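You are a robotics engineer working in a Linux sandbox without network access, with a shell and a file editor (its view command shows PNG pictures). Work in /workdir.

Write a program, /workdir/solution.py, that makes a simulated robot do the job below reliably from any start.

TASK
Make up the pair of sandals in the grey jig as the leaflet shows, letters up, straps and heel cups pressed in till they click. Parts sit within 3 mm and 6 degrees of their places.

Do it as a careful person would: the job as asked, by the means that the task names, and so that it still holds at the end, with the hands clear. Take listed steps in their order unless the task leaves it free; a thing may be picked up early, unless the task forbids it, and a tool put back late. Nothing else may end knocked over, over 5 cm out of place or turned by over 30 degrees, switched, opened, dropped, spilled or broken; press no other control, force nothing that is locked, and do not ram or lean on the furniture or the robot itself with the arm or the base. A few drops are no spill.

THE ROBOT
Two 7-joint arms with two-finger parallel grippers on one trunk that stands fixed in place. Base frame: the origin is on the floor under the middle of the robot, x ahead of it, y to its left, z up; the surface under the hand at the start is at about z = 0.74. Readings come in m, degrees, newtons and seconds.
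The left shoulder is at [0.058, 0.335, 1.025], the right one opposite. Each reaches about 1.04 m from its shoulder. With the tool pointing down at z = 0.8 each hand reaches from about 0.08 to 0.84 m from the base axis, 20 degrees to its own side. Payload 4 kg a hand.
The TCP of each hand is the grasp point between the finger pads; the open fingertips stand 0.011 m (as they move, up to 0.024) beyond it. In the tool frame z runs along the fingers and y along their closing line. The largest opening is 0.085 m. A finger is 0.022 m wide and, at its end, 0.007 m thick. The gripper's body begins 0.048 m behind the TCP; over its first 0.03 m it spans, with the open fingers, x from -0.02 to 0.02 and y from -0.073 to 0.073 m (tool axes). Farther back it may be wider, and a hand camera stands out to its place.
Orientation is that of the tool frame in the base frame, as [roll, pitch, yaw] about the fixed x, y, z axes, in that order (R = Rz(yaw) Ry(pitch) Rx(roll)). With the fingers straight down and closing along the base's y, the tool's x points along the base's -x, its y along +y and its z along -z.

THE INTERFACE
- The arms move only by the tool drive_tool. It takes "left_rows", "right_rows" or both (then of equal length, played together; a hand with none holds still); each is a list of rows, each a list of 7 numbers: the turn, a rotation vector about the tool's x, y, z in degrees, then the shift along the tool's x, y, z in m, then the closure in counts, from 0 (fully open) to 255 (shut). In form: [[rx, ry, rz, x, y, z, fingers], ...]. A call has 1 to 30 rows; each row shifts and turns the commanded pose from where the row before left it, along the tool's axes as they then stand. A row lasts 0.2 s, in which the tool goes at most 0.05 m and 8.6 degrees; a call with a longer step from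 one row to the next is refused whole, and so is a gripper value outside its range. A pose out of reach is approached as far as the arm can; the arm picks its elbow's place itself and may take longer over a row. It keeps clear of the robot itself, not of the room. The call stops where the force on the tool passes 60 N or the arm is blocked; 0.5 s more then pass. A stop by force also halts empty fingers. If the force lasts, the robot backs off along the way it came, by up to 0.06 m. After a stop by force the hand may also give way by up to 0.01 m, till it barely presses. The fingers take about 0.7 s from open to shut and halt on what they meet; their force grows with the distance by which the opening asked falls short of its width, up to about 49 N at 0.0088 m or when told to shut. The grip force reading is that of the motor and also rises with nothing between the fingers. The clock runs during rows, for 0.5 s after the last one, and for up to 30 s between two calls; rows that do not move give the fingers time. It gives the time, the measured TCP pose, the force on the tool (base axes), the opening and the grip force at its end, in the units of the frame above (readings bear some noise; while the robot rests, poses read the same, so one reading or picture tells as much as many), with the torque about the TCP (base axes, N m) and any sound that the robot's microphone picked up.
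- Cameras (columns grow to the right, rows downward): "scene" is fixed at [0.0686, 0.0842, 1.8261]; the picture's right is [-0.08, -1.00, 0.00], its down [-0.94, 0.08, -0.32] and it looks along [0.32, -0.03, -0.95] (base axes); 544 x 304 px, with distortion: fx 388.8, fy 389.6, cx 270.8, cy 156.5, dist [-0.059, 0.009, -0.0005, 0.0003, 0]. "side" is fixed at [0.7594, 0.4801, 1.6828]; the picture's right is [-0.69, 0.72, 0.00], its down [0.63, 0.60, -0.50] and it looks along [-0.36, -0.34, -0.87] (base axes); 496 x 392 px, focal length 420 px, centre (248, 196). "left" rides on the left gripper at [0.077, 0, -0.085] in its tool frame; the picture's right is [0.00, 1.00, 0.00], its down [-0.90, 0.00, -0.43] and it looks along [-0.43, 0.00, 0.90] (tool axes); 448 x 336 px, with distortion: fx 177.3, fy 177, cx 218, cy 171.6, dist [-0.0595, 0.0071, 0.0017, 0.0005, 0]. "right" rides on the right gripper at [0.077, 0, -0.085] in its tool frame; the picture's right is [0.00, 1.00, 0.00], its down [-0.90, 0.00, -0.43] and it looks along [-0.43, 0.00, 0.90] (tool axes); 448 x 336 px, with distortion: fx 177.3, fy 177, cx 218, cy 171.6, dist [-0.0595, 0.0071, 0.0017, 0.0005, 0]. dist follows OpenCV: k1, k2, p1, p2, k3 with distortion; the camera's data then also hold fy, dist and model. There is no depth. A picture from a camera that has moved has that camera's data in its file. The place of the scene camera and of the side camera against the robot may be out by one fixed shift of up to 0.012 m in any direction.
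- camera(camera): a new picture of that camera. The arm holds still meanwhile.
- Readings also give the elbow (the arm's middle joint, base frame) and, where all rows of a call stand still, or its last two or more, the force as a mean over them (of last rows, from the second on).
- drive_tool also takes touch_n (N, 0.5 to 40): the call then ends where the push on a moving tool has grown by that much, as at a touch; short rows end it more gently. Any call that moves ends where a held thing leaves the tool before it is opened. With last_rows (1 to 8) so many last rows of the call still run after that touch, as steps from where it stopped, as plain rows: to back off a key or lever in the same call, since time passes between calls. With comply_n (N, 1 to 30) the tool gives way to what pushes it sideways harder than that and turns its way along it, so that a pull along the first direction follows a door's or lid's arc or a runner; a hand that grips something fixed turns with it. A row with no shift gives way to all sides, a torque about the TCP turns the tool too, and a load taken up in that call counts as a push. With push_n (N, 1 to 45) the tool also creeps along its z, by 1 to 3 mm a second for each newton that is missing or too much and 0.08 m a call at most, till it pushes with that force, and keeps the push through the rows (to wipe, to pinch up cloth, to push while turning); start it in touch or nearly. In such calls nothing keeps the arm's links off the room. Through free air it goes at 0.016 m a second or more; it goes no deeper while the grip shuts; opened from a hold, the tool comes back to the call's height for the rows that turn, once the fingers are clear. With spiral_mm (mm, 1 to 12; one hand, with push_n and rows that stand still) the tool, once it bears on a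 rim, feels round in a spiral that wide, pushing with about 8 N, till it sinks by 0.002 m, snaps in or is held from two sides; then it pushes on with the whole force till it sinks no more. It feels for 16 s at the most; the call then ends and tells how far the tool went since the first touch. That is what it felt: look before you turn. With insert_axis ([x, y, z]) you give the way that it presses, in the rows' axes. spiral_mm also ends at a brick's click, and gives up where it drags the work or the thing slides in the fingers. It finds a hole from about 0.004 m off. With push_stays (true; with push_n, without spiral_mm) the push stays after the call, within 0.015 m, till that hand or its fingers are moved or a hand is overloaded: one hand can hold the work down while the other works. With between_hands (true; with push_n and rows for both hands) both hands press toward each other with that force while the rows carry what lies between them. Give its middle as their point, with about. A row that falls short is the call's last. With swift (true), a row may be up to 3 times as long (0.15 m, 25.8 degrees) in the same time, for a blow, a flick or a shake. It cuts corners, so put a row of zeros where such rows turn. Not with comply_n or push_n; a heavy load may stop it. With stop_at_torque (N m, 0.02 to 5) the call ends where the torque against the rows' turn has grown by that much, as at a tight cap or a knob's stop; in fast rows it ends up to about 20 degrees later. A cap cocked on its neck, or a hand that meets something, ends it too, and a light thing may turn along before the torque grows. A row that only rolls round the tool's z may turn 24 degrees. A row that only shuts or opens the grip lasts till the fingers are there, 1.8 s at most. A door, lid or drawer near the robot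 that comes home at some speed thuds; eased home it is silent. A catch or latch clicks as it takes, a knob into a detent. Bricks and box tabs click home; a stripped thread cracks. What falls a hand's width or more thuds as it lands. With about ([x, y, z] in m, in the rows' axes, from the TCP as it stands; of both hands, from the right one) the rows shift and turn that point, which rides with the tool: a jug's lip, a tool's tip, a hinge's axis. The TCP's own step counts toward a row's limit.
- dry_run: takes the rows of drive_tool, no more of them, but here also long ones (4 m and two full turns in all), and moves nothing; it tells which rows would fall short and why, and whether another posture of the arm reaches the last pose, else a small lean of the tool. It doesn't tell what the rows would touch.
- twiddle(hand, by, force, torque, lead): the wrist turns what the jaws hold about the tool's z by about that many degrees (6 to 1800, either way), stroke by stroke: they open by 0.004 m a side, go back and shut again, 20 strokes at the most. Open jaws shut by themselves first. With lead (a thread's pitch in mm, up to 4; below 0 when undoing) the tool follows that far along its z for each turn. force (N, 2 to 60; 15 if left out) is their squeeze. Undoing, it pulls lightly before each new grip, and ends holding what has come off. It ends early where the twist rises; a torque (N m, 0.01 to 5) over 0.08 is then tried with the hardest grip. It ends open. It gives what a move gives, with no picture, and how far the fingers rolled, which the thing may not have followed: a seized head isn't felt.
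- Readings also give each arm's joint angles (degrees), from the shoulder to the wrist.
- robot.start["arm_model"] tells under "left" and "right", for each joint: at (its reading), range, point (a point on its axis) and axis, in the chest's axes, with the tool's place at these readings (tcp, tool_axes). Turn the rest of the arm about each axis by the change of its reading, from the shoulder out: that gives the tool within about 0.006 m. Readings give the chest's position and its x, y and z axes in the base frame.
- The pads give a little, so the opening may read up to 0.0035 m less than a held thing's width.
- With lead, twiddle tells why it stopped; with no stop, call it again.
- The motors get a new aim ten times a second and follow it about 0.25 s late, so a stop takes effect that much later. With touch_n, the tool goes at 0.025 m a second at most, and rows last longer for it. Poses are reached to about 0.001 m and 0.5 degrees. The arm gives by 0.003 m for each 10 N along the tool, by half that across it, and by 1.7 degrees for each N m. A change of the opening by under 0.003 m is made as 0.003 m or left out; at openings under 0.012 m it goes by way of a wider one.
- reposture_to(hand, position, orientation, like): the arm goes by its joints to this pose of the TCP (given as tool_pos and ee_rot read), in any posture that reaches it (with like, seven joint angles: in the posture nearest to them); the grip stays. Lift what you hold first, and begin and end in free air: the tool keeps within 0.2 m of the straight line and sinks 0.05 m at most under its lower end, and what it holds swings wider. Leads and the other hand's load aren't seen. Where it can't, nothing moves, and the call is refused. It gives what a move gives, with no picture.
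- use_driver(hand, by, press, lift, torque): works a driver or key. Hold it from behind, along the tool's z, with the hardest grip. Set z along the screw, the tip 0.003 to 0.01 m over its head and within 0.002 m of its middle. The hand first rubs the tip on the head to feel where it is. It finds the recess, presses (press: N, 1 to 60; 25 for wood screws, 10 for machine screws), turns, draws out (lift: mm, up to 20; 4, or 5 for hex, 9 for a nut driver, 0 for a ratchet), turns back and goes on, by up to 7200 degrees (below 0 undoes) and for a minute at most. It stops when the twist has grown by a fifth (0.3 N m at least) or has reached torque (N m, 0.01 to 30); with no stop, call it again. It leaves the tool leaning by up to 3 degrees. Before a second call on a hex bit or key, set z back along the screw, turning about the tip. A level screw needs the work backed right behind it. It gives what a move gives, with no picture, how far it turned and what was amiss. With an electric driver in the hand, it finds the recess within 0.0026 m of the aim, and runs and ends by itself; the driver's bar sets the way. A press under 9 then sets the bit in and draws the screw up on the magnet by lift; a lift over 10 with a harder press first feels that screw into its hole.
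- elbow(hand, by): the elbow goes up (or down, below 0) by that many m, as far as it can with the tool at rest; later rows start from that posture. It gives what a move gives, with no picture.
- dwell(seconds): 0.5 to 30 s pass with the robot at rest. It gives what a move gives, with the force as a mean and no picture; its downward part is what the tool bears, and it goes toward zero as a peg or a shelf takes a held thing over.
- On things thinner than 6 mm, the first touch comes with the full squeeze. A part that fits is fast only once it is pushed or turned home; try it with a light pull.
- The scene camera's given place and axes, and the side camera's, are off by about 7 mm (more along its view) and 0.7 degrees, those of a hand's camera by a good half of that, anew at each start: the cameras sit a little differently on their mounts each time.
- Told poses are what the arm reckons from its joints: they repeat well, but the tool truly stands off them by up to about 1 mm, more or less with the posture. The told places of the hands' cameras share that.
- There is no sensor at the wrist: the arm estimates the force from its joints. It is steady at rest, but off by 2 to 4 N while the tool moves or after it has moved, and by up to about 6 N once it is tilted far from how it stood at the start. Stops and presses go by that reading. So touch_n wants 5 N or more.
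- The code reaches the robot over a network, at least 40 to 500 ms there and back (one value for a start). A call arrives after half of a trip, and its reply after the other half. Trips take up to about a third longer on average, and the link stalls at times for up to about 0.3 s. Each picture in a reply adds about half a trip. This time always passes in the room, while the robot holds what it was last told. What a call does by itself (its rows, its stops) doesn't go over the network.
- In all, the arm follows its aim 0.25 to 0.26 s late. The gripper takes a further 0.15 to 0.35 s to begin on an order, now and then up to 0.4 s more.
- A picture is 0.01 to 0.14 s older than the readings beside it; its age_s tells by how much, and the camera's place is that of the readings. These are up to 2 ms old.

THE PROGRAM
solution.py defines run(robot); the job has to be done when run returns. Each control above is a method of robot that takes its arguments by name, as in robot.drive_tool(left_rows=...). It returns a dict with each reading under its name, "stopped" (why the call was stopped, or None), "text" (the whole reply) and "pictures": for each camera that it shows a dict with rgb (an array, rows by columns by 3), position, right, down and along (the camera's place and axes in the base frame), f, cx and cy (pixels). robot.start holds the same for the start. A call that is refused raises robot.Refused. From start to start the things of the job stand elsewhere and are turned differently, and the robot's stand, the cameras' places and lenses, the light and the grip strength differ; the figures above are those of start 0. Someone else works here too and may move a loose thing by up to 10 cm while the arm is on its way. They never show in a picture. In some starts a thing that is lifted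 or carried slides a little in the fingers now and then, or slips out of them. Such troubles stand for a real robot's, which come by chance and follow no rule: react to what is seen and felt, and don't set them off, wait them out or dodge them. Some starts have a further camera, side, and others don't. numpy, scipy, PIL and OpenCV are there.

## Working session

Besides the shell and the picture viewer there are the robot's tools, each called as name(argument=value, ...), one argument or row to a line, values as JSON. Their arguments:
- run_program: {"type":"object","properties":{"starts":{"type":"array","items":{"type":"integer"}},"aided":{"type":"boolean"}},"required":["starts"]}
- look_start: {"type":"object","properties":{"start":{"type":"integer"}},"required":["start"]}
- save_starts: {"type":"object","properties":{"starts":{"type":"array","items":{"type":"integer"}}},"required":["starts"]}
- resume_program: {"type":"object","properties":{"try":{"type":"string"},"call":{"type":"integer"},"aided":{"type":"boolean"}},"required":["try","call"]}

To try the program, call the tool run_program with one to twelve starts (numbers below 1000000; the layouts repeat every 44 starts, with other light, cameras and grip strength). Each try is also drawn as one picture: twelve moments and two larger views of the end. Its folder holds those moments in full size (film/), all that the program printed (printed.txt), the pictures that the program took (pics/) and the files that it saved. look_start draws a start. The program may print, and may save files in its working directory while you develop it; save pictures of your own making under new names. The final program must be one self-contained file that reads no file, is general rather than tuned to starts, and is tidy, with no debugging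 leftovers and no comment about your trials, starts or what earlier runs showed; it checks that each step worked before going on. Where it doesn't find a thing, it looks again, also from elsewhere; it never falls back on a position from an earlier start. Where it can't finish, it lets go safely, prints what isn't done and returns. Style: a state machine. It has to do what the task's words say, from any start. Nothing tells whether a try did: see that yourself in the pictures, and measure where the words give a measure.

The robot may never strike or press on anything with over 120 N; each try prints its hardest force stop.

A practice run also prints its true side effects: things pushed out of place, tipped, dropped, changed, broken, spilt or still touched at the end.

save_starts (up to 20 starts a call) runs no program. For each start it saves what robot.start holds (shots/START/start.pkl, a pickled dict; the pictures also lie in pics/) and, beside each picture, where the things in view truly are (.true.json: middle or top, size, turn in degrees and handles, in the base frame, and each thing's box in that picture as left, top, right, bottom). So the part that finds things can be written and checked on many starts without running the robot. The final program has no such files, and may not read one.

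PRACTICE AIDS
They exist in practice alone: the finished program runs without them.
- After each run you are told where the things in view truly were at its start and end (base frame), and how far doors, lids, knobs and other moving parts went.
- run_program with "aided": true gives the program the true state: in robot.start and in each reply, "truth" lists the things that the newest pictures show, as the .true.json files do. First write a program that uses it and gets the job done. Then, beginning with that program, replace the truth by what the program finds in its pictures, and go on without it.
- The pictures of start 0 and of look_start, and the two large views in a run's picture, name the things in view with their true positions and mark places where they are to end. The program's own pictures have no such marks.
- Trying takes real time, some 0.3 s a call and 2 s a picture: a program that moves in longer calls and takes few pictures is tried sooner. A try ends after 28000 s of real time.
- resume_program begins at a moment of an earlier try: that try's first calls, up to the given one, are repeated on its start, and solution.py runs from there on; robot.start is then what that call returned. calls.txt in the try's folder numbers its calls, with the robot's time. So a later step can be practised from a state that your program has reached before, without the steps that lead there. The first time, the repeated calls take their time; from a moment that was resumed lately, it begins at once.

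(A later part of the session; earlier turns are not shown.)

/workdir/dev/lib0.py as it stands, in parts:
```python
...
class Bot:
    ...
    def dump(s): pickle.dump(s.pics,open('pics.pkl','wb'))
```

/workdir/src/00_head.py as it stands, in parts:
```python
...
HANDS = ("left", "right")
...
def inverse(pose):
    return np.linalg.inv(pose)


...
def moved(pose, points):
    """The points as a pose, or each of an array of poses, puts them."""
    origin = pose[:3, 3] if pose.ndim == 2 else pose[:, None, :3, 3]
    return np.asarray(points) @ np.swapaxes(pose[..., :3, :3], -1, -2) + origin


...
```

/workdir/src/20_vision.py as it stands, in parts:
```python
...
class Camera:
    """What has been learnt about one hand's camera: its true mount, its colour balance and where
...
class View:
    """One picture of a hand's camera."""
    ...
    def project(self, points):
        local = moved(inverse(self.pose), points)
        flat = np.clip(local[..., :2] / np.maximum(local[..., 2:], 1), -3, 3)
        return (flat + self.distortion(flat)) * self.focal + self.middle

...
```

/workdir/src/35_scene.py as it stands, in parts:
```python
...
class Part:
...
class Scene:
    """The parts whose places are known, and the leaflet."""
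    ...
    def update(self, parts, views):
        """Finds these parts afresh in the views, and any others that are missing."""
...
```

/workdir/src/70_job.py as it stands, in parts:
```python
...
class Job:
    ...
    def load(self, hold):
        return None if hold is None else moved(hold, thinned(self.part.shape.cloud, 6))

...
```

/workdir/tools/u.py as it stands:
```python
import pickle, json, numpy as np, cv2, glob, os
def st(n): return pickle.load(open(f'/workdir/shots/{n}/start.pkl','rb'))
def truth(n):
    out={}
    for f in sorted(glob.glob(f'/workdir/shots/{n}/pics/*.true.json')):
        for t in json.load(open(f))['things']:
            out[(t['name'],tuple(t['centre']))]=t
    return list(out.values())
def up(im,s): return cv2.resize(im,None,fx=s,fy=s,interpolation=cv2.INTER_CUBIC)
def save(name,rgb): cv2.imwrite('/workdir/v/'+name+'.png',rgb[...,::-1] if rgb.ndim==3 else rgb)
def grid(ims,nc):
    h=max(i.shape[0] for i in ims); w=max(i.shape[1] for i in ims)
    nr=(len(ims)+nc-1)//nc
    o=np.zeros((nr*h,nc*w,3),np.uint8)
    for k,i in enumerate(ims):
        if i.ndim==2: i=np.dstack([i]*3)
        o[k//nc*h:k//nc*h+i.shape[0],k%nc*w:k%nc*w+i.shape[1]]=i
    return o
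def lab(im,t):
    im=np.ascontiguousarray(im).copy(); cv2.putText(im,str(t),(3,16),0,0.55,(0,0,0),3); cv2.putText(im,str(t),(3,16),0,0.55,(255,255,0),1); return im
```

```bash
cd /workdir; tools/L 012_start1 58 135 | grep -v "refit.*midsole"; echo; tools/L 012_start39 40 220 -s | grep -v "midsole\|plan"
```

```text
 #59 99s l dr2 [78. 190.4 63.9] t1 h-5 w80.3 g0 F[-1. 0. -2.] j7 -42 
 #60 100s l dr1 [77.3 190. 60.4] t1 h-5 w80.3 g0 F[0. -1. 1.] j7 -42 
 #61 102s l dr5 {T10.0} [78.9 190.3 46.5] t1 h-5 w80.3 g0 F[1. -0. -1.] j7 -42 
 #62 104s l dr5 {T10.0} [77.6 190.9 33.4] t1 h-5 w80.3 g0 F[1. -1. -0.] j7 -44 
 #63 107s l dr2 [78.2 190.7 35.8] t1 h-5 w33.9 g40 F[0. -0. 3.] j7 -43 
 #64 108s l dr4 [77.3 190.7 59.2] t0 h-5 w33.9 g40 F[0. 0. -3.] j7 -42 
 hold sup 0.95 slid [0.1 -0.4 0. ] rot [-1.5 0.2 -0.1] -> [49.7 190.7 43.7] r[-1.1 -0.2 0. ] err [1.6 0.5 -0.6]
CARRY [outsole l] left outsole [49.7 190.7 43.7] r[-1.1 -0.2 0. ]
 #67 111s l dr6 [29.2 61.9 44.8] t2 h-5 w33.9 g41 F[1. 0. -1.] j7 -53 
ALIGN [outsole l] left outsole [49.7 190.7 43.7] r[-1.1 -0.2 0. ]
 hold sup 0.96 slid [-0.1 -0.1 0.1] rot [2.2 -0.6 -0.1] -> [0.7 62.1 29. ] r[2.2 0.4 0.2] err [1.6 1.3 -0.2]
 goal off [0.3 0.2 0.4] r[0. 0. -0.]
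 #69 113s l dr1 [27.6 61.5 44.4] t0 h-5 w33.9 g40 F[-0. 0. -3.] j7 -53 
LOWER [outsole l] left outsole [0.7 62.1 29. ] r[2.2 0.4 0.2]
 #70 114s l dr1 {T10.0} [28.4 62.5 42.5] t1 h-6 w33.9 g41 F[-0. 0. -2.] j7 -53 
 #71 115s l dr3 {T10.0} [28.3 62.3 35. ] t1 h-6 w33.9 g41 F[2. 0. 1.] j7 -53 
RELEASE [outsole l] left outsole [0.7 62.1 29. ] r[2.2 0.4 0.2]
 #72 117s l dr2 [28.2 62.6 34.4] t1 h-5 w81.3 g0 F[0. 2. -2.] j7 -53 
 #73 118s l dr3 [28. 62.6 64. ] t1 h-5 w81.3 g0 F[1. -0. -3.] j7 -52 
INSPECT [outsole l] left outsole [0.4 62.6 19. ] r[0.1 -0.1 -0.3]
 #75 120s l dr5 [-60.2 108. 84.2] t0 h-0 w81.3 g0 F[2. -2. -0.] j7 -66 
 #76 122s l dr2 [-59.9 107.6 83.7] t0 h-0 w85.1 g0 F[1. 0. 0.] j7 -66 
 #79 124s l dr4 [-59.5 17.3 83.3] t0 h-0 w85.1 g0 F[-1. 1. -0.] j7 -68 
 #82 126s l dr4 [-9.5 63.5 83.6] t0 h0 w85.1 g0 F[1. 0. 0.] j7 -62 
 refit left outsole True sup 0.99 n3 moved 6.9/0 -> [0.5 62. 12.1] r[0.1 -0.2 0. ] err [1.3 0.6 -1.2]
CHOOSE [outsole l] 
PRESS [outsole l] left outsole [0.5 62. 12.1] r[0.1 -0.2 0. ]
 #85 128s l dr3 [14.1 62.2 62. ] t0 h0 w85.1 g0 F[-0. 0. -1.] j7 -59 
 #86 130s l dr2 [14.2 62.2 62.4] t0 h0 w0.0 g35 F[-0. 0. -1.] j7 -59 
 #87 131s l dr1 [14.3 61. 45.6] t0 h-0 w0.0 g34 F[1. -0. 0.] j7 -60 
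 #88 132s l dr2 {T10.0} [14.6 62.3 42. ] t0 h0 w0.0 g34 F[1. -1. 2.] j7 -60 
 #89 134s l dr2 {T10.0} [14.5 62.5 42. ] t0 h-0 w0.0 g34 F[0. 0. 1.] j7 -60  2  TOUCH; the commanded pose now 
 #90 136s l dr6 {P10} [14.7 62.2 42. ] t0 h-0 w0.0 g33 F[-2. 2. 10.] j7 -60 
 #91 137s l dr2 [15.1 62.4 60.2] t0 h-0 w0.0 g35 F[0. -1. -2.] j7 -59 
CHOOSE [outsole r] 
 plan FIT right outsole right c0.3 w68+12 d1.5 [78.3 -190.4 33.8] t0 h5 > [28. -62. 27.6] t0 h5
APPROACH [outsole r] right outsole [50.3 -190.4 19.7] r[-0. -0.1 0. ]
 #93 142s l dr17 [-208.3 628.6 300.9] t0 h0 w0.0 g35 F[1. -0. -0.] j7 24 
 #94 143s l re0 [-205.7 629.8 300.5] t0 h0 w0.0 g33 F[-0. -1. -0.] j7 20 
 #96 146s r dr11 [32.3 -239.4 79.1] t0 h5 w85.1 g0 F[-1. -0. -1.] j7 -27 
 #99 149s r dr5 [24.7 -150.3 79.3] t0 h5 w85.1 g0 F[-1. -0. -0.] j7 -37 
 #102 151s r dr4 [78.6 -191. 63.5] t0 h5 w85.1 g0 F[-0. 1. -0.] j7 -29 
 refit right outsole True sup 0.98 n3 moved 0.3/0 -> [50.3 -190.5 20. ] r[0.2 0.1 -0.1] err [1.5 -0.4 -0.4]
 #105 153s r dr3 [78.7 -190.1 64. ] t0 h5 w85.1 g0 F[-0. 1. -0.] j7 -29 
 plan FIT right outsole right c0.3 w68+12 d1.5 [78.3 -190.6 34. ] t0 h5 > [28. -62. 27.6] t0 h5
PICK [outsole r] right outsole [50.3 -190.5 20. ] r[0.2 0.1 -0.1]
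 #107 155s r dr2 [78.7 -190.1 64. ] t0 h5 w81.3 g0 F[-0. 1. -0.] j7 -29 
 #108 156s r dr1 [77.7 -190.9 59.9] t0 h5 w81.3 g0 F[-0. 0. -0.] j7 -28 
 #109 158s r dr5 {T10.0} [78.1 -190.8 46.2] t0 h5 w81.3 g0 F[-2. -0. -0.] j7 -29 
 #110 160s r dr5 {T10.0} [78.8 -190.5 34.2] t0 h5 w81.3 g0 F[-1. 1. 0.] j7 -30 
 #111 162s r dr2 [78.6 -190. 35.2] t0 h5 w37.1 g24 F[-2. 1. 3.] j7 -30 
 #112 164s r dr4 [78.1 -189.9 59.5] t0 h5 w33.9 g40 F[-2. -1. -2.] j7 -29 
 hold sup 0.94 slid [-1.5 -1.2 -0.4] rot [-0.5 0.5 0.8] -> [48.3 -189.8 44.7] r[-0.2 -0.4 -0.9] err [1.4 -0.7 0.3]
CARRY [outsole r] right outsole [48.3 -189.8 44.7] r[-0.2 -0.4 -0.9]
 #115 167s r dr6 [30.3 -62.2 44.6] t1 h6 w33.9 g40 F[-1. 0. -1.] j7 -44 
ALIGN [outsole r] right outsole [48.3 -189.8 44.7] r[-0.2 -0.4 -0.9]
 hold sup 0.92 slid [0.1 -0.1 0.1] rot [-0.6 0.7 0.3] -> [0.4 -61.8 29.8] r[-0.7 -0.7 -0.4] err [1.5 0.4 0.5]
 goal off [0.1 -0.1 0.5] r[0. 0. -0.]
LAY_ASIDE [outsole r] right outsole [0.4 -61.8 29.8] r[-0.7 -0.7 -0.4]
 plan PARK right outsole right c6.2 w68+12 d-0.0 [30.1 -62. 44.5] t1 h6 > [79.9 -190.1 34.3] t1 h6
CARRY [outsole r] right outsole [0.4 -61.8 29.8] r[-0.7 -0.7 -0.4]
 #118 169s r dr6 [79.9 -190.6 49.8] t1 h6 w33.9 g40 F[-1. -0. -2.] j7 -27 
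ALIGN [outsole r] right outsole [0.4 -61.8 29.8] r[-0.7 -0.7 -0.4]
 hold sup 0.94 slid [0.1 -0. -0.3] rot [3. -0.5 0.2] -> [50.3 -189.9 35.5] r[3.1 0.5 -0.4] err [1.6 -0.3 0.1]
 #120 171s r dr1 [80.2 -190.3 46.4] t2 h7 w33.9 g40 F[-2. 0. -2.] j7 -29 
 hold sup 0.83 slid [0.1 0.2 0.2] rot [-7.3 0.6 0.3] -> [50.9 -191.2 32.1] r[-7.2 -1.3 0.2] err [1.9 0.1 0.7]
 #122 172s r dr1 [79.7 -189.6 47.6] t6 h7 w33.9 g41 F[-1. -0. -2.] j7 -23 
 hold sup 0.57 slid [-0.1 -0.4 -0.3] rot [17.4 -0.8 -0.3] -> [49.3 -187.1 34.8] r[17.1 3. -0.1] err [2. 0.2 1. ]
 #124 174s r dr3 [79.8 -189.3 47.2] t12 h7 w33.9 g41 F[-1. 1. -2.] j7 -37 
 hold sup 0.81 slid [0.9 1.4 -1.3] rot [-12.7 0.8 -0.8] -> [51.2 -192.5 33.8] r[-12.6 -2.4 1.1] err [3. -0.3 2.3]
 #126 176s r dr2 [78.2 -189.1 46.5] t2 h6 w33.9 g40 F[-0. 0. -1.] j7 -27 
LOWER [outsole r] right outsole [51.2 -192.5 33.8] r[-12.6 -2.4 1.1]
 #127 177s r dr1 {T10.0} [78.6 -188.8 43.5] t1 h6 w33.9 g40 F[-1. 1. -1.] j7 -28 
 #128 178s r dr1 {T10.0} [79.1 -190.4 42.7] t1 h6 w33.9 g40 F[-0. 0. -1.] j7 -27 
RELEASE [outsole r] right outsole [51.2 -192.5 33.8] r[-12.6 -2.4 1.1]
 #129 179s r dr2 [79.2 -190.2 42.5] t1 h6 w80.3 g0 F[-0. 1. -0.] j7 -27 
 #130 181s r dr2 [79.4 -190.1 73.2] t1 h6 w80.3 g0 F[-1. -1. -1.] j7 -26 
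INSPECT [outsole r] right outsole [50.4 -191. 30.1] r[0.2 -0.1 -0.1]
 #132 183s r dr5 [-9.7 -146.3 93.9] t0 h0 w80.3 g0 F[-1. -1. 0.] j7 -43 
 #133 184s r dr2 [-9.6 -146.4 93.9] t0 h0 w85.1 g0 F[-1. -1. 0.] j7 -43 

 parts 16 bench [585.3 -91.3 739.6] leaflet [170. -148. 450. 360.]
 cpu 34s
CHOOSE [outsole l] 
APPROACH [outsole l] left outsole [49.9 190.4 19.9] r[-0.1 -0. -0. ]
 refit left outsole True sup 0.99 n3 moved 0.2/0 -> [49.9 190.3 19.8] r[-0. -0. -0.] err [0.3 -0.9 -1.1]
PICK [outsole l] left outsole [49.9 190.3 19.8] r[-0. -0. -0.]
 hold sup 0.92 slid [0. -0.1 -0.4] rot [-4.7 -0.2 0.4] -> [50. 189.4 42.9] r[-4.8 0.6 -0.3] err [0.5 -1. -0. ]
CARRY [outsole l] left outsole [50. 189.4 42.9] r[-4.8 0.6 -0.3]
ALIGN [outsole l] left outsole [50. 189.4 42.9] r[-4.8 0.6 -0.3]
 hold sup 0.82 slid [-0.7 -0.3 0.5] rot [7.6 0.4 0.2] -> [-1.7 64. 29.9] r[7.4 -0.6 -0.3] err [-0.5 -0.4 -1. ]
 goal off [-0.4 0.3 -0.3] r[0. 0. 0.]
LAY_ASIDE [outsole l] left outsole [-1.7 64. 29.9] r[7.4 -0.6 -0.3]
CARRY [outsole l] left outsole [-1.7 64. 29.9] r[7.4 -0.6 -0.3]
ALIGN [outsole l] left outsole [-1.7 64. 29.9] r[7.4 -0.6 -0.3]
 hold sup 0.69 slid [0.4 0.6 -0.3] rot [-11. -0.5 -0.1] -> [50.8 187.2 36.4] r[-11.1 1.4 0. ] err [0.4 -1.2 -0.7]
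 hold sup 0.92 slid [0.3 -1.1 -0.3] rot [6.7 -0.8 0.5] -> [50.4 192.6 32. ] r[7.2 0.1 -0.3] err [0.8 0.2 0.1]
 hold sup 0.98 slid [-0.1 0.8 0.1] rot [0.1 1.3 -0.3] -> [49.9 189.4 31.9] r[-0.1 -1.1 0.3] err [0.1 -0.8 -0.9]
LOWER [outsole l] left outsole [49.9 189.4 31.9] r[-0.1 -1.1 0.3]
RELEASE [outsole l] left outsole [49.9 189.4 31.9] r[-0.1 -1.1 0.3]
INSPECT [outsole l] left outsole [49.7 189.8 25.7] r[0.3 -0. 0.1]
 refit left outsole True sup 0.98 n3 moved 6.6/2 -> [48.6 187.7 19.5] r[-0.5 -0.1 -2.1] err [-0.1 -1.4 -1.4]
CHOOSE [outsole l] 
APPROACH [outsole l] left outsole [48.6 187.7 19.5] r[-0.5 -0.1 -2.1]
 refit left outsole True sup 0.98 n3 moved 0.4/0 -> [48.8 187.7 19.8] r[-0.2 0. -2.1] err [0.2 -1.5 -1.1]
PICK [outsole l] left outsole [48.8 187.7 19.8] r[-0.2 0. -2.1]
 hold sup 0.89 slid [-0.1 0. -0. ] rot [-5. -0.5 -0.2] -> [48.3 186.7 42.6] r[-5.2 1. -1.8] err [0.8 -0.7 -0.3]
CARRY [outsole l] left outsole [48.3 186.7 42.6] r[-5.2 1. -1.8]
ALIGN [outsole l] left outsole [48.3 186.7 42.6] r[-5.2 1. -1.8]
 hold sup 0.83 slid [-0.7 -0.2 0.5] rot [7.7 0.4 -0. ] -> [-1.4 63.1 28.6] r[7.6 -1.4 0.1] err [-0.3 -0.3 -1.3]
 goal off [-0.4 0. -0.3] r[0. 0. 0.]
 hold sup 0.71 slid [0.3 0.5 -0.2] rot [-9.3 0.2 -0.1] -> [0.5 60.2 28.8] r[-9.2 1. 0.5] err [-0. -1.4 -1.3]
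 goal off [-0. 0.4 0.2] r[-0. 0. -0.]
LAY_ASIDE [outsole l] left outsole [0.5 60.2 28.8] r[-9.2 1. 0.5]
CARRY [outsole l] left outsole [0.5 60.2 28.8] r[-9.2 1. 0.5]
ALIGN [outsole l] left outsole [0.5 60.2 28.8] r[-9.2 1. 0.5]
 hold sup 0.98 slid [0.6 -1.2 -0. ] rot [3.2 -2. 0.2] -> [50.8 191.1 36.5] r[3.3 1.7 -0.1] err [0.5 0.3 -0.4]
 hold sup 0.97 slid [-0.2 0.6 -0.2] rot [2.6 1.9 -0. ] -> [50.6 190.3 32.3] r[2.5 -2.3 -0.1] err [0.6 -0.3 -0.6]
 hold sup 0.96 slid [-0. 0.3 -0.1] rot [-2.1 -0.3 -0.1] -> [49.5 188.9 31.2] r[-2.1 0.6 0.3] err [-0.1 -1. -0.7]
LOWER [outsole l] left outsole [49.5 188.9 31.2] r[-2.1 0.6 0.3]
RELEASE [outsole l] left outsole [49.5 188.9 31.2] r[-2.1 0.6 0.3]
INSPECT [outsole l] left outsole [49.9 190.9 24.7] r[-0.3 -0.1 -0.3]
 refit left outsole True sup 0.99 n3 moved 5.8/0 -> [49.4 188.3 19.6] r[-0.1 -0.2 -0.3] err [0.7 -0.9 -1.3]
CHOOSE [outsole l] 
APPROACH [outsole l] left outsole [49.4 188.3 19.6] r[-0.1 -0.2 -0.3]
 refit left outsole True sup 0.97 n3 moved 0.1/0 -> [49.4 188.2 19.7] r[-0.3 0. -0.4] err [0.8 -0.9 -1.2]
PICK [outsole l] left outsole [49.4 188.2 19.7] r[-0.3 0. -0.4]
 hold sup 0.90 slid [0.4 -0.5 -0.5] rot [-5.4 -0.2 0.1] -> [50.1 187.8 42.9] r[-5.8 0.7 -0.3] err [0.6 -1.4 -0. ]
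CARRY [outsole l] left outsole [50.1 187.8 42.9] r[-5.8 0.7 -0.3]
ALIGN [outsole l] left outsole [50.1 187.8 42.9] r[-5.8 0.7 -0.3]
 hold sup 0.82 slid [-0.8 -0.4 0.7] rot [7.3 0.4 0.1] -> [-0.6 63.7 29.1] r[7.2 -1.1 -0.1] err [-0.5 -0.7 -0.8]
 goal off [-0.3 0.2 -0.4] r[0. 0. 0.1]
 hold sup 0.87 slid [0.2 0.6 -0.1] rot [-7.1 0.1 -0. ] -> [0.2 60.5 28. ] r[-7.3 0.6 0.5] err [0.6 -0.5 -1. ]
 goal off [0. 0.4 -0.1] r[0. 0. -0.]
LAY_ASIDE [outsole l] left outsole [0.2 60.5 28. ] r[-7.3 0.6 0.5]
CARRY [outsole l] left outsole [0.2 60.5 28. ] r[-7.3 0.6 0.5]
ALIGN [outsole l] left outsole [0.2 60.5 28. ] r[-7.3 0.6 0.5]
 hold sup 0.88 slid [0.3 -0.6 -0.2] rot [6.2 -0.2 0. ] -> [50.3 191.1 36.4] r[6.4 -0.6 -0.2] err [0.6 -0.2 -0.5]
 hold sup 0.89 slid [0.1 0.6 -0.1] rot [-6. -0.2 -0.1] -> [50.1 188.1 32.8] r[-5.8 0.9 0.3] err [0.6 -1.2 -0.2]
 hold sup 0.92 slid [0.1 -0.6 -0.1] rot [5.5 0. 0.1] -> [49.8 191.5 31.6] r[5.2 -0.5 -0.3] err [1.1 -0.6 -0.3]
 hold sup 0.90 slid [-0. 0.5 0. ] rot [-5. -0.3 -0.2] -> [50.6 188. 33.1] r[-4.9 0.3 0.3] err [1. -1.4 -0.8]
LOWER [outsole l] left outsole [50.6 188. 33.1] r[-4.9 0.3 0.3]
RELEASE [outsole l] left outsole [50.6 188. 33.1] r[-4.9 0.3 0.3]
INSPECT [outsole l] left outsole [50.7 189.4 21. ] r[-0.2 0.2 0.2]
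 refit left outsole True sup 0.98 n3 moved 2.8/2 -> [48.4 190.3 19.6] r[0.2 -0.1 -1.8] err [0.8 -1. -1.2]
CHOOSE [outsole l] 
APPROACH [outsole l] left outsole [48.4 190.3 19.6] r[0.2 -0.1 -1.8]
 refit left outsole True sup 0.98 n3 moved 0.2/0 -> [48.4 190.4 19.5] r[-0.1 0.1 -1.8] err [0.8 -0.9 -1.4]
PICK [outsole l] left outsole [48.4 190.4 19.5] r[-0.1 0.1 -1.8]
RELEASE [outsole l] left outsole [48.4 190.4 19.5] r[-0.1 0.1 -1.8]
INSPECT [outsole l] left outsole [48.4 190.4 19.5] r[-0.1 0.1 -1.8]
 refit left outsole True sup 0.98 n3 moved 2.3/1 -> [46.3 189.8 19.9] r[0. -0.1 -0.8] err [0.6 -1.4 -1. ]
CHOOSE [outsole l] 
APPROACH [outsole l] left outsole [46.3 189.8 19.9] r[0. -0.1 -0.8]
```

```bash
cd /workdir; tools/L 012_start39 | awk '/^CHOOSE \[cushion r/{f=1} f' | grep -v "refit [^c]" | head -90 | tail -78
```

```text
PICK [cushion r] cushion [-169.4 -453.1 5.4] r[1.1 -3.6 55.1]
 #626 718s r dr2 [-171.8 -455.7 55.3] t4 h55 w36.0 g0 F[-0. 1. -1.] j7 40 
 #627 719s r dr1 [-171.3 -455.3 50.6] t4 h55 w36.0 g0 F[-1. 0. 0.] j7 38 
 #628 721s r dr5 {T10.0} [-171.7 -454.4 36.6] t4 h55 w36.0 g0 F[-1. -0. 0.] j7 37 
 #629 722s r dr4 {T10.0} [-169.7 -454.6 24.5] t3 h55 w36.0 g0 F[-2. 0. -0.] j7 36 
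 #630 724s r dr2 [-169.7 -454.6 24.6] t3 h55 w22.3 g43 F[-2. 0. 0.] j7 36 
 #631 725s r dr4 [-170. -454. 49.9] t4 h55 w22.3 g43 F[-1. 0. -1.] j7 38 
 hold sup 0.48 slid [1.5 1.1 -2.9] rot [1.9 -10.9 1.4] -> [-167.6 -452.1 33.2] r[-2.4 7.3 53.7] err [1.4 0.3 3.6]
CARRY [cushion r] cushion [-167.6 -452.1 33.2] r[-2.4 7.3 53.7]
 #634 729s r dr13 [-63.8 -66.1 59.2] t11 h92 w22.3 g42 F[-1. 0. 0.] j7 31 
ALIGN [cushion r] cushion [-167.6 -452.1 33.2] r[-2.4 7.3 53.7]
 hold sup 0.74 slid [-2.6 -0.3 5.3] rot [-7.3 -6.3 -2. ] -> [-63.1 -63.4 38.7] r[-10.9 -1.1 90.4] err [0. -1. -1.9]
 goal off [-0.6 0.6 0.3] r[-0. -0. -0.1]
 #636 731s r dr2 [-61.6 -67.1 63.3] t18 h90 w22.3 g43 F[-0. -1. -1.] j7 41 
 hold sup 0.93 slid [-1.4 0.2 1.5] rot [1.5 -3. -0.4] -> [-63.7 -61.8 40.4] r[-0.8 3. 90.8] err [0.4 -1.5 -4.2]
 goal off [-0.4 1. 0.1] r[-0. -0. -0.1]
 #638 732s r dr1 [-61.7 -67.2 62.9] t20 h89 w22.3 g43 F[0. 1. 0.] j7 40 
LOWER [cushion r] cushion [-63.7 -61.8 40.4] r[-0.8 3. 90.8]
 #639 733s r dr1 {T10.0} [-61.6 -67.1 60.5] t20 h89 w22.3 g44 F[-0. 1. 1.] j7 41 
 #640 734s r dr1 {T10.0} [-61.6 -67. 59.3] t20 h90 w22.3 g43 F[-0. 1. 1.] j7 41 
RELEASE [cushion r] cushion [-63.7 -61.8 40.4] r[-0.8 3. 90.8]
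 #641 735s r dr2 [-61.6 -66.7 59.4] t20 h90 w36.0 g0 F[-1. 0. 0.] j7 41 
 #642 736s r dr2 [-60.1 -76.5 87.3] t20 h90 w36.0 g0 F[-1. 1. -0.] j7 42 
INSPECT [cushion r] cushion [-63. -61.2 36.9] r[-0.2 -0.4 90.2]
 #644 740s r dr14 [-122.1 -15.9 92.4] t0 h-0 w36.0 g0 F[0. -0. -0.] j7 -56 
 #645 742s r dr2 [-122.8 -15.8 92.3] t0 h0 w85.2 g0 F[0. 0. 0.] j7 -56 
 #648 744s r dr5 [-122.9 -106.4 91.6] t0 h-0 w85.2 g0 F[-1. 2. -0.] j7 -47 
 #651 746s r dr4 [-72.8 -61.2 91.7] t0 h0 w85.2 g0 F[-1. 1. 0.] j7 -48 
 refit cushion True sup 0.57 n3 moved 5.4/20 -> [-63.4 -60.8 31.5] r[-15.1 11.5 -2.9] err [0.7 -1.4 -1.1]
CHOOSE [cushion r] 
PRESS [cushion r] cushion [-63.4 -60.8 31.5] r[-15.1 11.5 -2.9]
 #654 749s r dr3 [-62.9 -59.3 80.5] t0 h0 w85.2 g0 F[-2. 1. -0.] j7 -47 
 #655 751s r dr2 [-62.8 -60.2 80.5] t0 h-0 w0.0 g35 F[-1. 2. -1.] j7 -47 
 #656 752s r dr1 [-61.8 -59.4 63.8] t0 h0 w0.0 g35 F[-1. 0. 0.] j7 -48 
 #657 753s r dr2 {T10.0} [-61.8 -59.2 63.7] t0 h0 w0.0 g34 F[-2. 0. 1.] j7 -48  2  TOUCH; the commanded pose now 
 #658 755s r dr6 {P10} [-61.8 -59. 63.4] t0 h0 w0.0 g34 F[-4. -1. 12.] j7 -48 
 #659 756s r dr2 [-62.4 -58.8 82.8] t0 h0 w0.0 g34 F[-1. 0. -1.] j7 -47 
INSPECT [cushion r] cushion [-63.4 -60.8 31.5] r[-15.1 11.5 -2.9]
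 #661 758s r dr4 [-123.1 -15.7 87.3] t0 h-0 w0.0 g34 F[-1. 0. 0.] j7 -55 
 #662 760s r dr2 [-123. -16. 86.9] t0 h-0 w85.2 g0 F[-1. 0. 0.] j7 -55 
 #665 762s r dr4 [-124.2 -105.5 86.5] t0 h-0 w85.2 g0 F[-1. 0. -1.] j7 -48 
 #668 764s r dr4 [-72.9 -60.4 86.7] t0 h-0 w85.2 g0 F[-1. -1. -0.] j7 -47 
 refit cushion True sup 0.58 n3 moved 0.8/42 -> [-63.2 -60.3 32.2] r[23.3 -6.1 3.9] err [0.9 -2. -0.4]
CHOOSE [cushion r] 
PRESS [cushion r] cushion [-63.2 -60.3 32.2] r[23.3 -6.1 3.9]
 #671 767s r dr3 [-63.4 -63.2 80.4] t0 h-0 w85.2 g0 F[-1. 1. 0.] j7 -46 
 #672 769s r dr2 [-63.5 -63.1 80.7] t0 h-0 w0.0 g35 F[-1. 1. 0.] j7 -46 
 #673 770s r dr1 [-63.9 -61.9 64.1] t0 h-0 w0.0 g35 F[-1. 1. 2.] j7 -47 
 #674 771s r dr2 {T10.0} [-63.7 -61.9 62.3] t0 h0 w0.0 g34 F[-2. -0. 7.] j7 -47 
 #675 772s r dr4 {T10.0} [-63.8 -62.1 62.3] t0 h0 w0.0 g35 F[-2. 0. 3.] j7 -47  4  TOUCH; the commanded pose now 
 #676 774s r dr6 {P10} [-63.7 -62. 62.1] t0 h-0 w0.0 g34 F[-4. -1. 10.] j7 -47 
 #677 775s r dr2 [-63.8 -62.5 83. ] t0 h-0 w0.0 g35 F[-1. 1. -2.] j7 -46 
INSPECT [cushion r] cushion [-63.2 -60.3 32.2] r[23.3 -6.1 3.9]
 #679 777s r dr4 [-123.7 -15.7 87.8] t0 h0 w0.0 g35 F[-0. -0. -1.] j7 -54 
 #680 779s r dr2 [-123.8 -15.8 87.5] t0 h0 w84.8 g0 F[-0. -0. -1.] j7 -54 
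 #683 781s r dr5 [-123.4 -104.9 87.4] t0 h-0 w84.8 g0 F[-1. 3. -0.] j7 -46 
 #686 783s r dr4 [-73. -60.7 86.4] t0 h-0 w84.8 g0 F[-2. 0. 1.] j7 -46 
 refit cushion True sup 0.61 n3 moved 0.3/3 -> [-63.1 -60.1 32.4] r[25. -4.8 1.2] err [1. -1.7 -0.2]
CHOOSE [cushion r] 
PRESS [cushion r] cushion [-63.1 -60.1 32.4] r[25. -4.8 1.2]
 #689 786s r dr3 [-63.7 -62.4 81. ] t0 h-0 w84.8 g0 F[-2. -0. 1.] j7 -46 
 #690 788s r dr2 [-63.8 -62.4 81.1] t0 h-0 w0.0 g34 F[-2. -1. 1.] j7 -46 
 #691 789s r dr1 [-62.7 -62.4 64.6] t0 h-0 w0.0 g34 F[-1. 0. 1.] j7 -47 
 #692 790s r dr2 {T10.0} [-62.8 -62.5 62.4] t0 h-0 w0.0 g34 F[-1. -1. 7.] j7 -47 
 #693 792s r dr4 {T10.0} [-63. -62.6 62.5] t0 h0 w0.0 g34 F[-1. -1. 2.] j7 -47  3  TOUCH; the commanded pose now 
 #694 793s r dr6 {P10} [-62.9 -62.5 62.3] t0 h0 w0.0 g34 F[-1. -1. 9.] j7 -47 
 #695 794s r dr2 [-63.3 -62.2 82.9] t0 h0 w0.0 g34 F[-1. 0. -1.] j7 -46 
INSPECT [cushion r] cushion [-63.1 -60.1 32.4] r[25. -4.8 1.2]
 #697 796s r dr4 [-123.5 -15. 87.2] t0 h0 w0.0 g34 F[0. -1. 0.] j7 -54 
 #698 798s r dr2 [-123.4 -15.1 87. ] t0 h0 w85.2 g0 F[0. -1. -0.] j7 -54 
 #701 800s r dr4 [-122.8 -105.4 87.6] t0 h0 w85.2 g0 F[-0. 0. -0.] j7 -46 
 #704 802s r dr4 [-73.6 -60.1 87.2] t1 h0 w85.2 g0 F[-1. 0. 0.] j7 -45 
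 refit cushion True sup 0.57 n3 moved 1.4/53 -> [-63.8 -60.5 31.2] r[-26.3 9.1 0.2] err [0.4 -2.2 -1.4]
CHOOSE [cushion r] 
PRESS [cushion r] cushion [-63.8 -60.5 31.2] r[-26.3 9.1 0.2]
 #707 805s r dr3 [-62.8 -58.5 79.9] t0 h-0 w85.2 g0 F[-0. 1. 1.] j7 -46 
 #708 807s r dr2 [-62.9 -58.6 80.1] t0 h-0 w0.0 g35 F[-1. 1. 1.] j7 -46 
 #709 808s r dr1 [-62.3 -58.7 63.9] t0 h-0 w0.0 g35 F[-1. 0. 4.] j7 -47 
```

```bash
cd /workdir/tools; cat >> core.py <<'EOF'
class Run:
    def __init__(s,tag):
        s.dir=sorted(glob.glob(f'/workdir/runs/*{tag}'))[-1]; s.n=int(s.dir.split('start')[1])
        s.pics,s.ev,cd=pickle.load(open(s.dir+'/dump.pkl','rb')); s.cams={h:Camera() for h in HANDS}
        for h in HANDS: s.cams[h].__dict__.update(cd[h])
    def view(s,i): h,p,o,_=s.pics[i]; return View(p,s.cams[h],o)
    def at(s,call): return max(i for i,e in enumerate(s.ev) if e[1]<call)
    def views(s,k): return [s.view(i) for i in range(s.ev[k][2],s.ev[k+1][2] if k+1<len(s.ev) else len(s.pics))]
    def scene(s,k):
        S=Scene(); S.parts=[Part(*p) for p in s.ev[k][3]]; return S
    def truth(s,i,key):
        T=s.pics[i][3]; T=T if isinstance(T,list) else sum(T.values(),[]); b=inverse(s.cams[s.pics[i][0]].bench)
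        return [(moved(b,1000*np.array(t['centre'])),t['yaw'],t['tilt']) for t in T if key in t['name']]
def crop(view,point,size=100,zoom=3):
    c=view.project(np.array(point,float)); im=cv2.getRectSubPix(view.raw,(size,size),(float(round(c[0]))+.5,float(round(c[1]))+.5)); return up(im,zoom)[::-1,::-1].copy()
EOF
cat u.py | tail -12; cat > /tmp/a.py <<'EOF'
from core import *
r=Run('012_start39'); ims=[]
for c in (631,635):
    k=r.at(c)
    for v in r.views(k): ims.append(crop(v,moved(v.tool,(0,0,18)),100,4))
k=r.at(680)
for v in r.views(k): ims.append(crop(v,(-63,-62,32),100,4))
save(grid(ims,3),'a')
EOF
PYTHONPATH=. python3 /tmp/a.py
```

```text
def up(im,s): return cv2.resize(im,None,fx=s,fy=s,interpolation=cv2.INTER_CUBIC)
def save(name,rgb): cv2.imwrite('/workdir/v/'+name+'.png',rgb[...,::-1] if rgb.ndim==3 else rgb)
def grid(ims,nc):
    h=max(i.shape[0] for i in ims); w=max(i.shape[1] for i in ims)
    nr=(len(ims)+nc-1)//nc
    o=np.zeros((nr*h,nc*w,3),np.uint8)
    for k,i in enumerate(ims):
        if i.ndim==2: i=np.dstack([i]*3)
        o[k//nc*h:k//nc*h+i.shape[0],k%nc*w:k%nc*w+i.shape[1]]=i
    return o
def lab(im,t):
    im=np.ascontiguousarray(im).copy(); cv2.putText(im,str(t),(3,16),0,0.55,(0,0,0),3); cv2.putText(im,str(t),(3,16),0,0.55,(255,255,0),1); return imTraceback (most recent call last):
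  File "/tmp/a.py", line 1, in <module>
    from core import *
  File "/workdir/tools/core.py", line 2, in <module>
    from u import *
  File "/workdir/tools/u.py", line 1, in <module>
    import pickle, json, numpy as np, cv2, glob, os
ModuleNotFoundError: No module named 'cv2'
```

View /workdir/v/a.png

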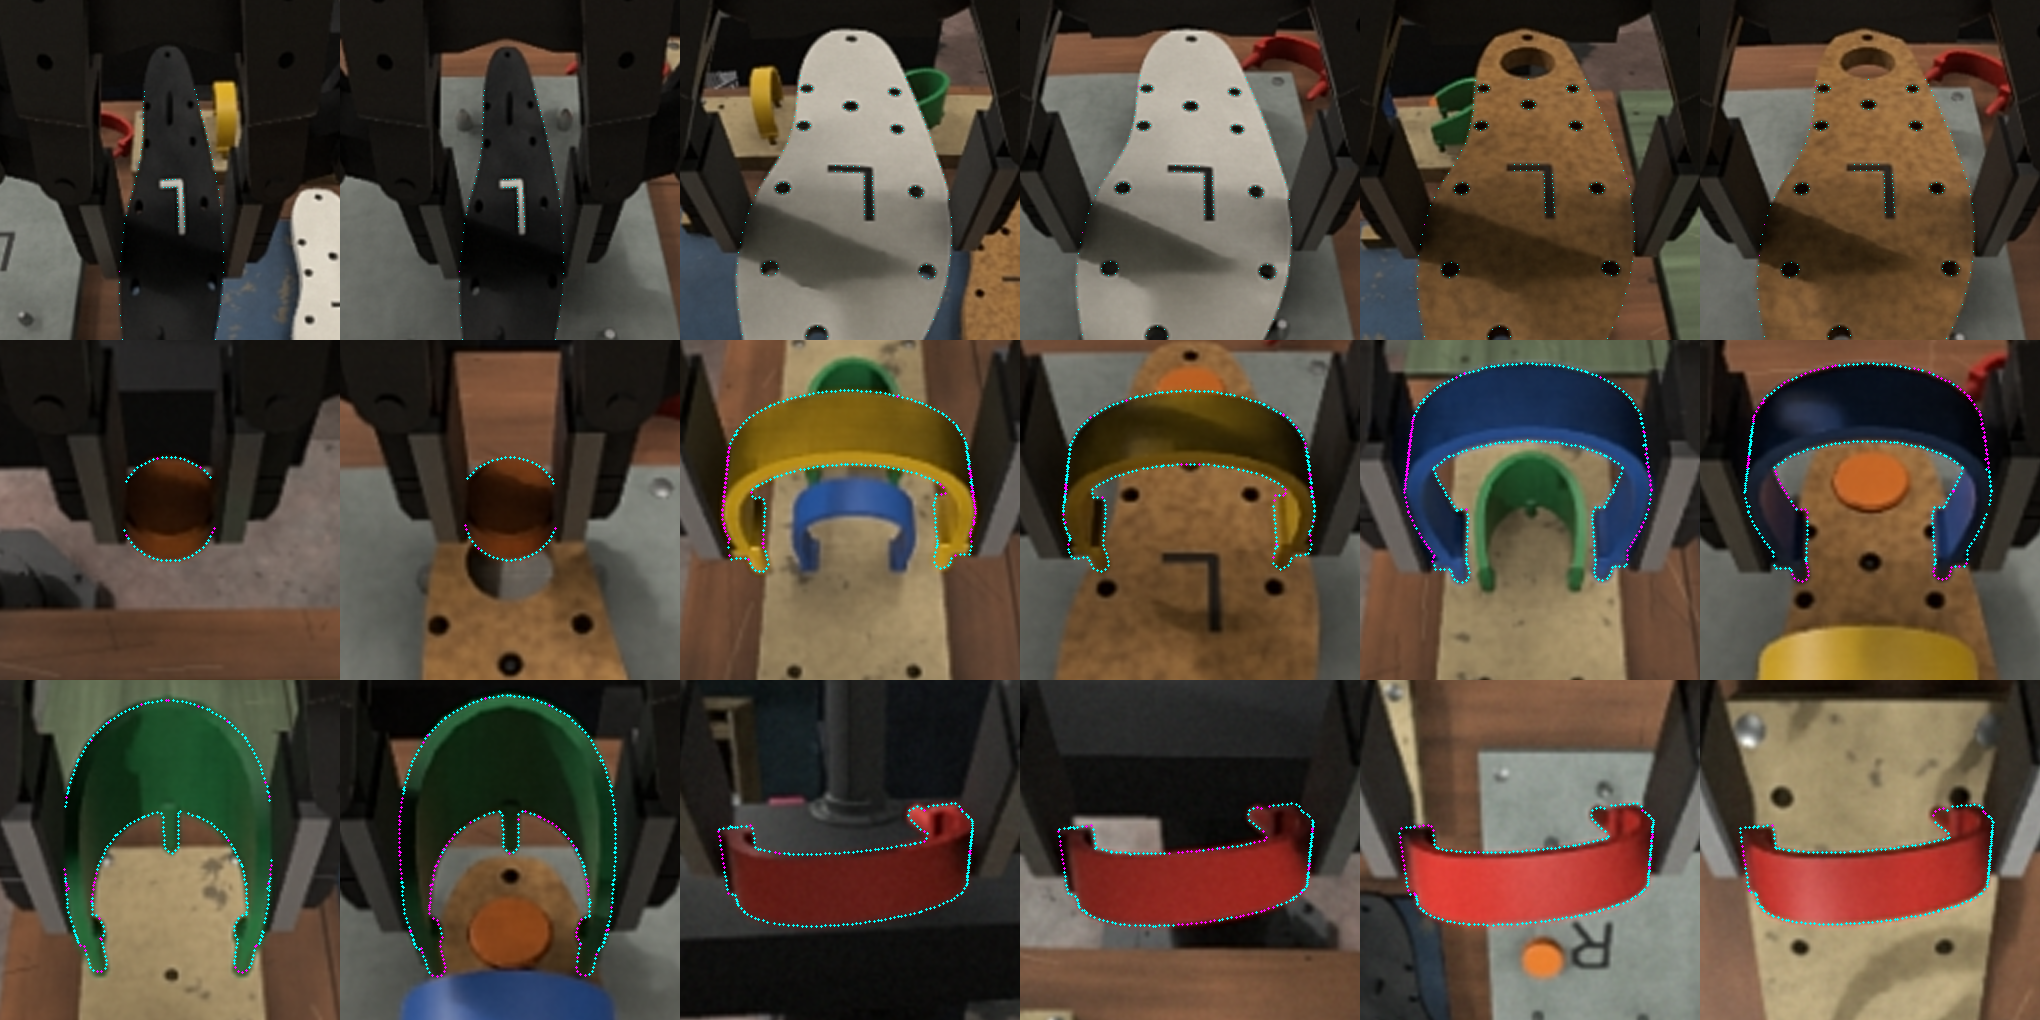

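```bash
cd /workdir/tools; cat > P <<'EOF'
#!/bin/bash
# run python from stdin with core loaded
cd /workdir/tools; export OMP_NUM_THREADS=1 OPENBLAS_NUM_THREADS=1; f=_tmp$$.py; (echo "from core import *"; cat) > $f; python3 $f "$@"; rm -f $f
EOF
chmod +x P; sed -i "s/save(grid(ims,3),'a')/save('a',grid(ims,3))/" /tmp/a.py; ./P < /tmp/a.py
```

```text
(no output)
```

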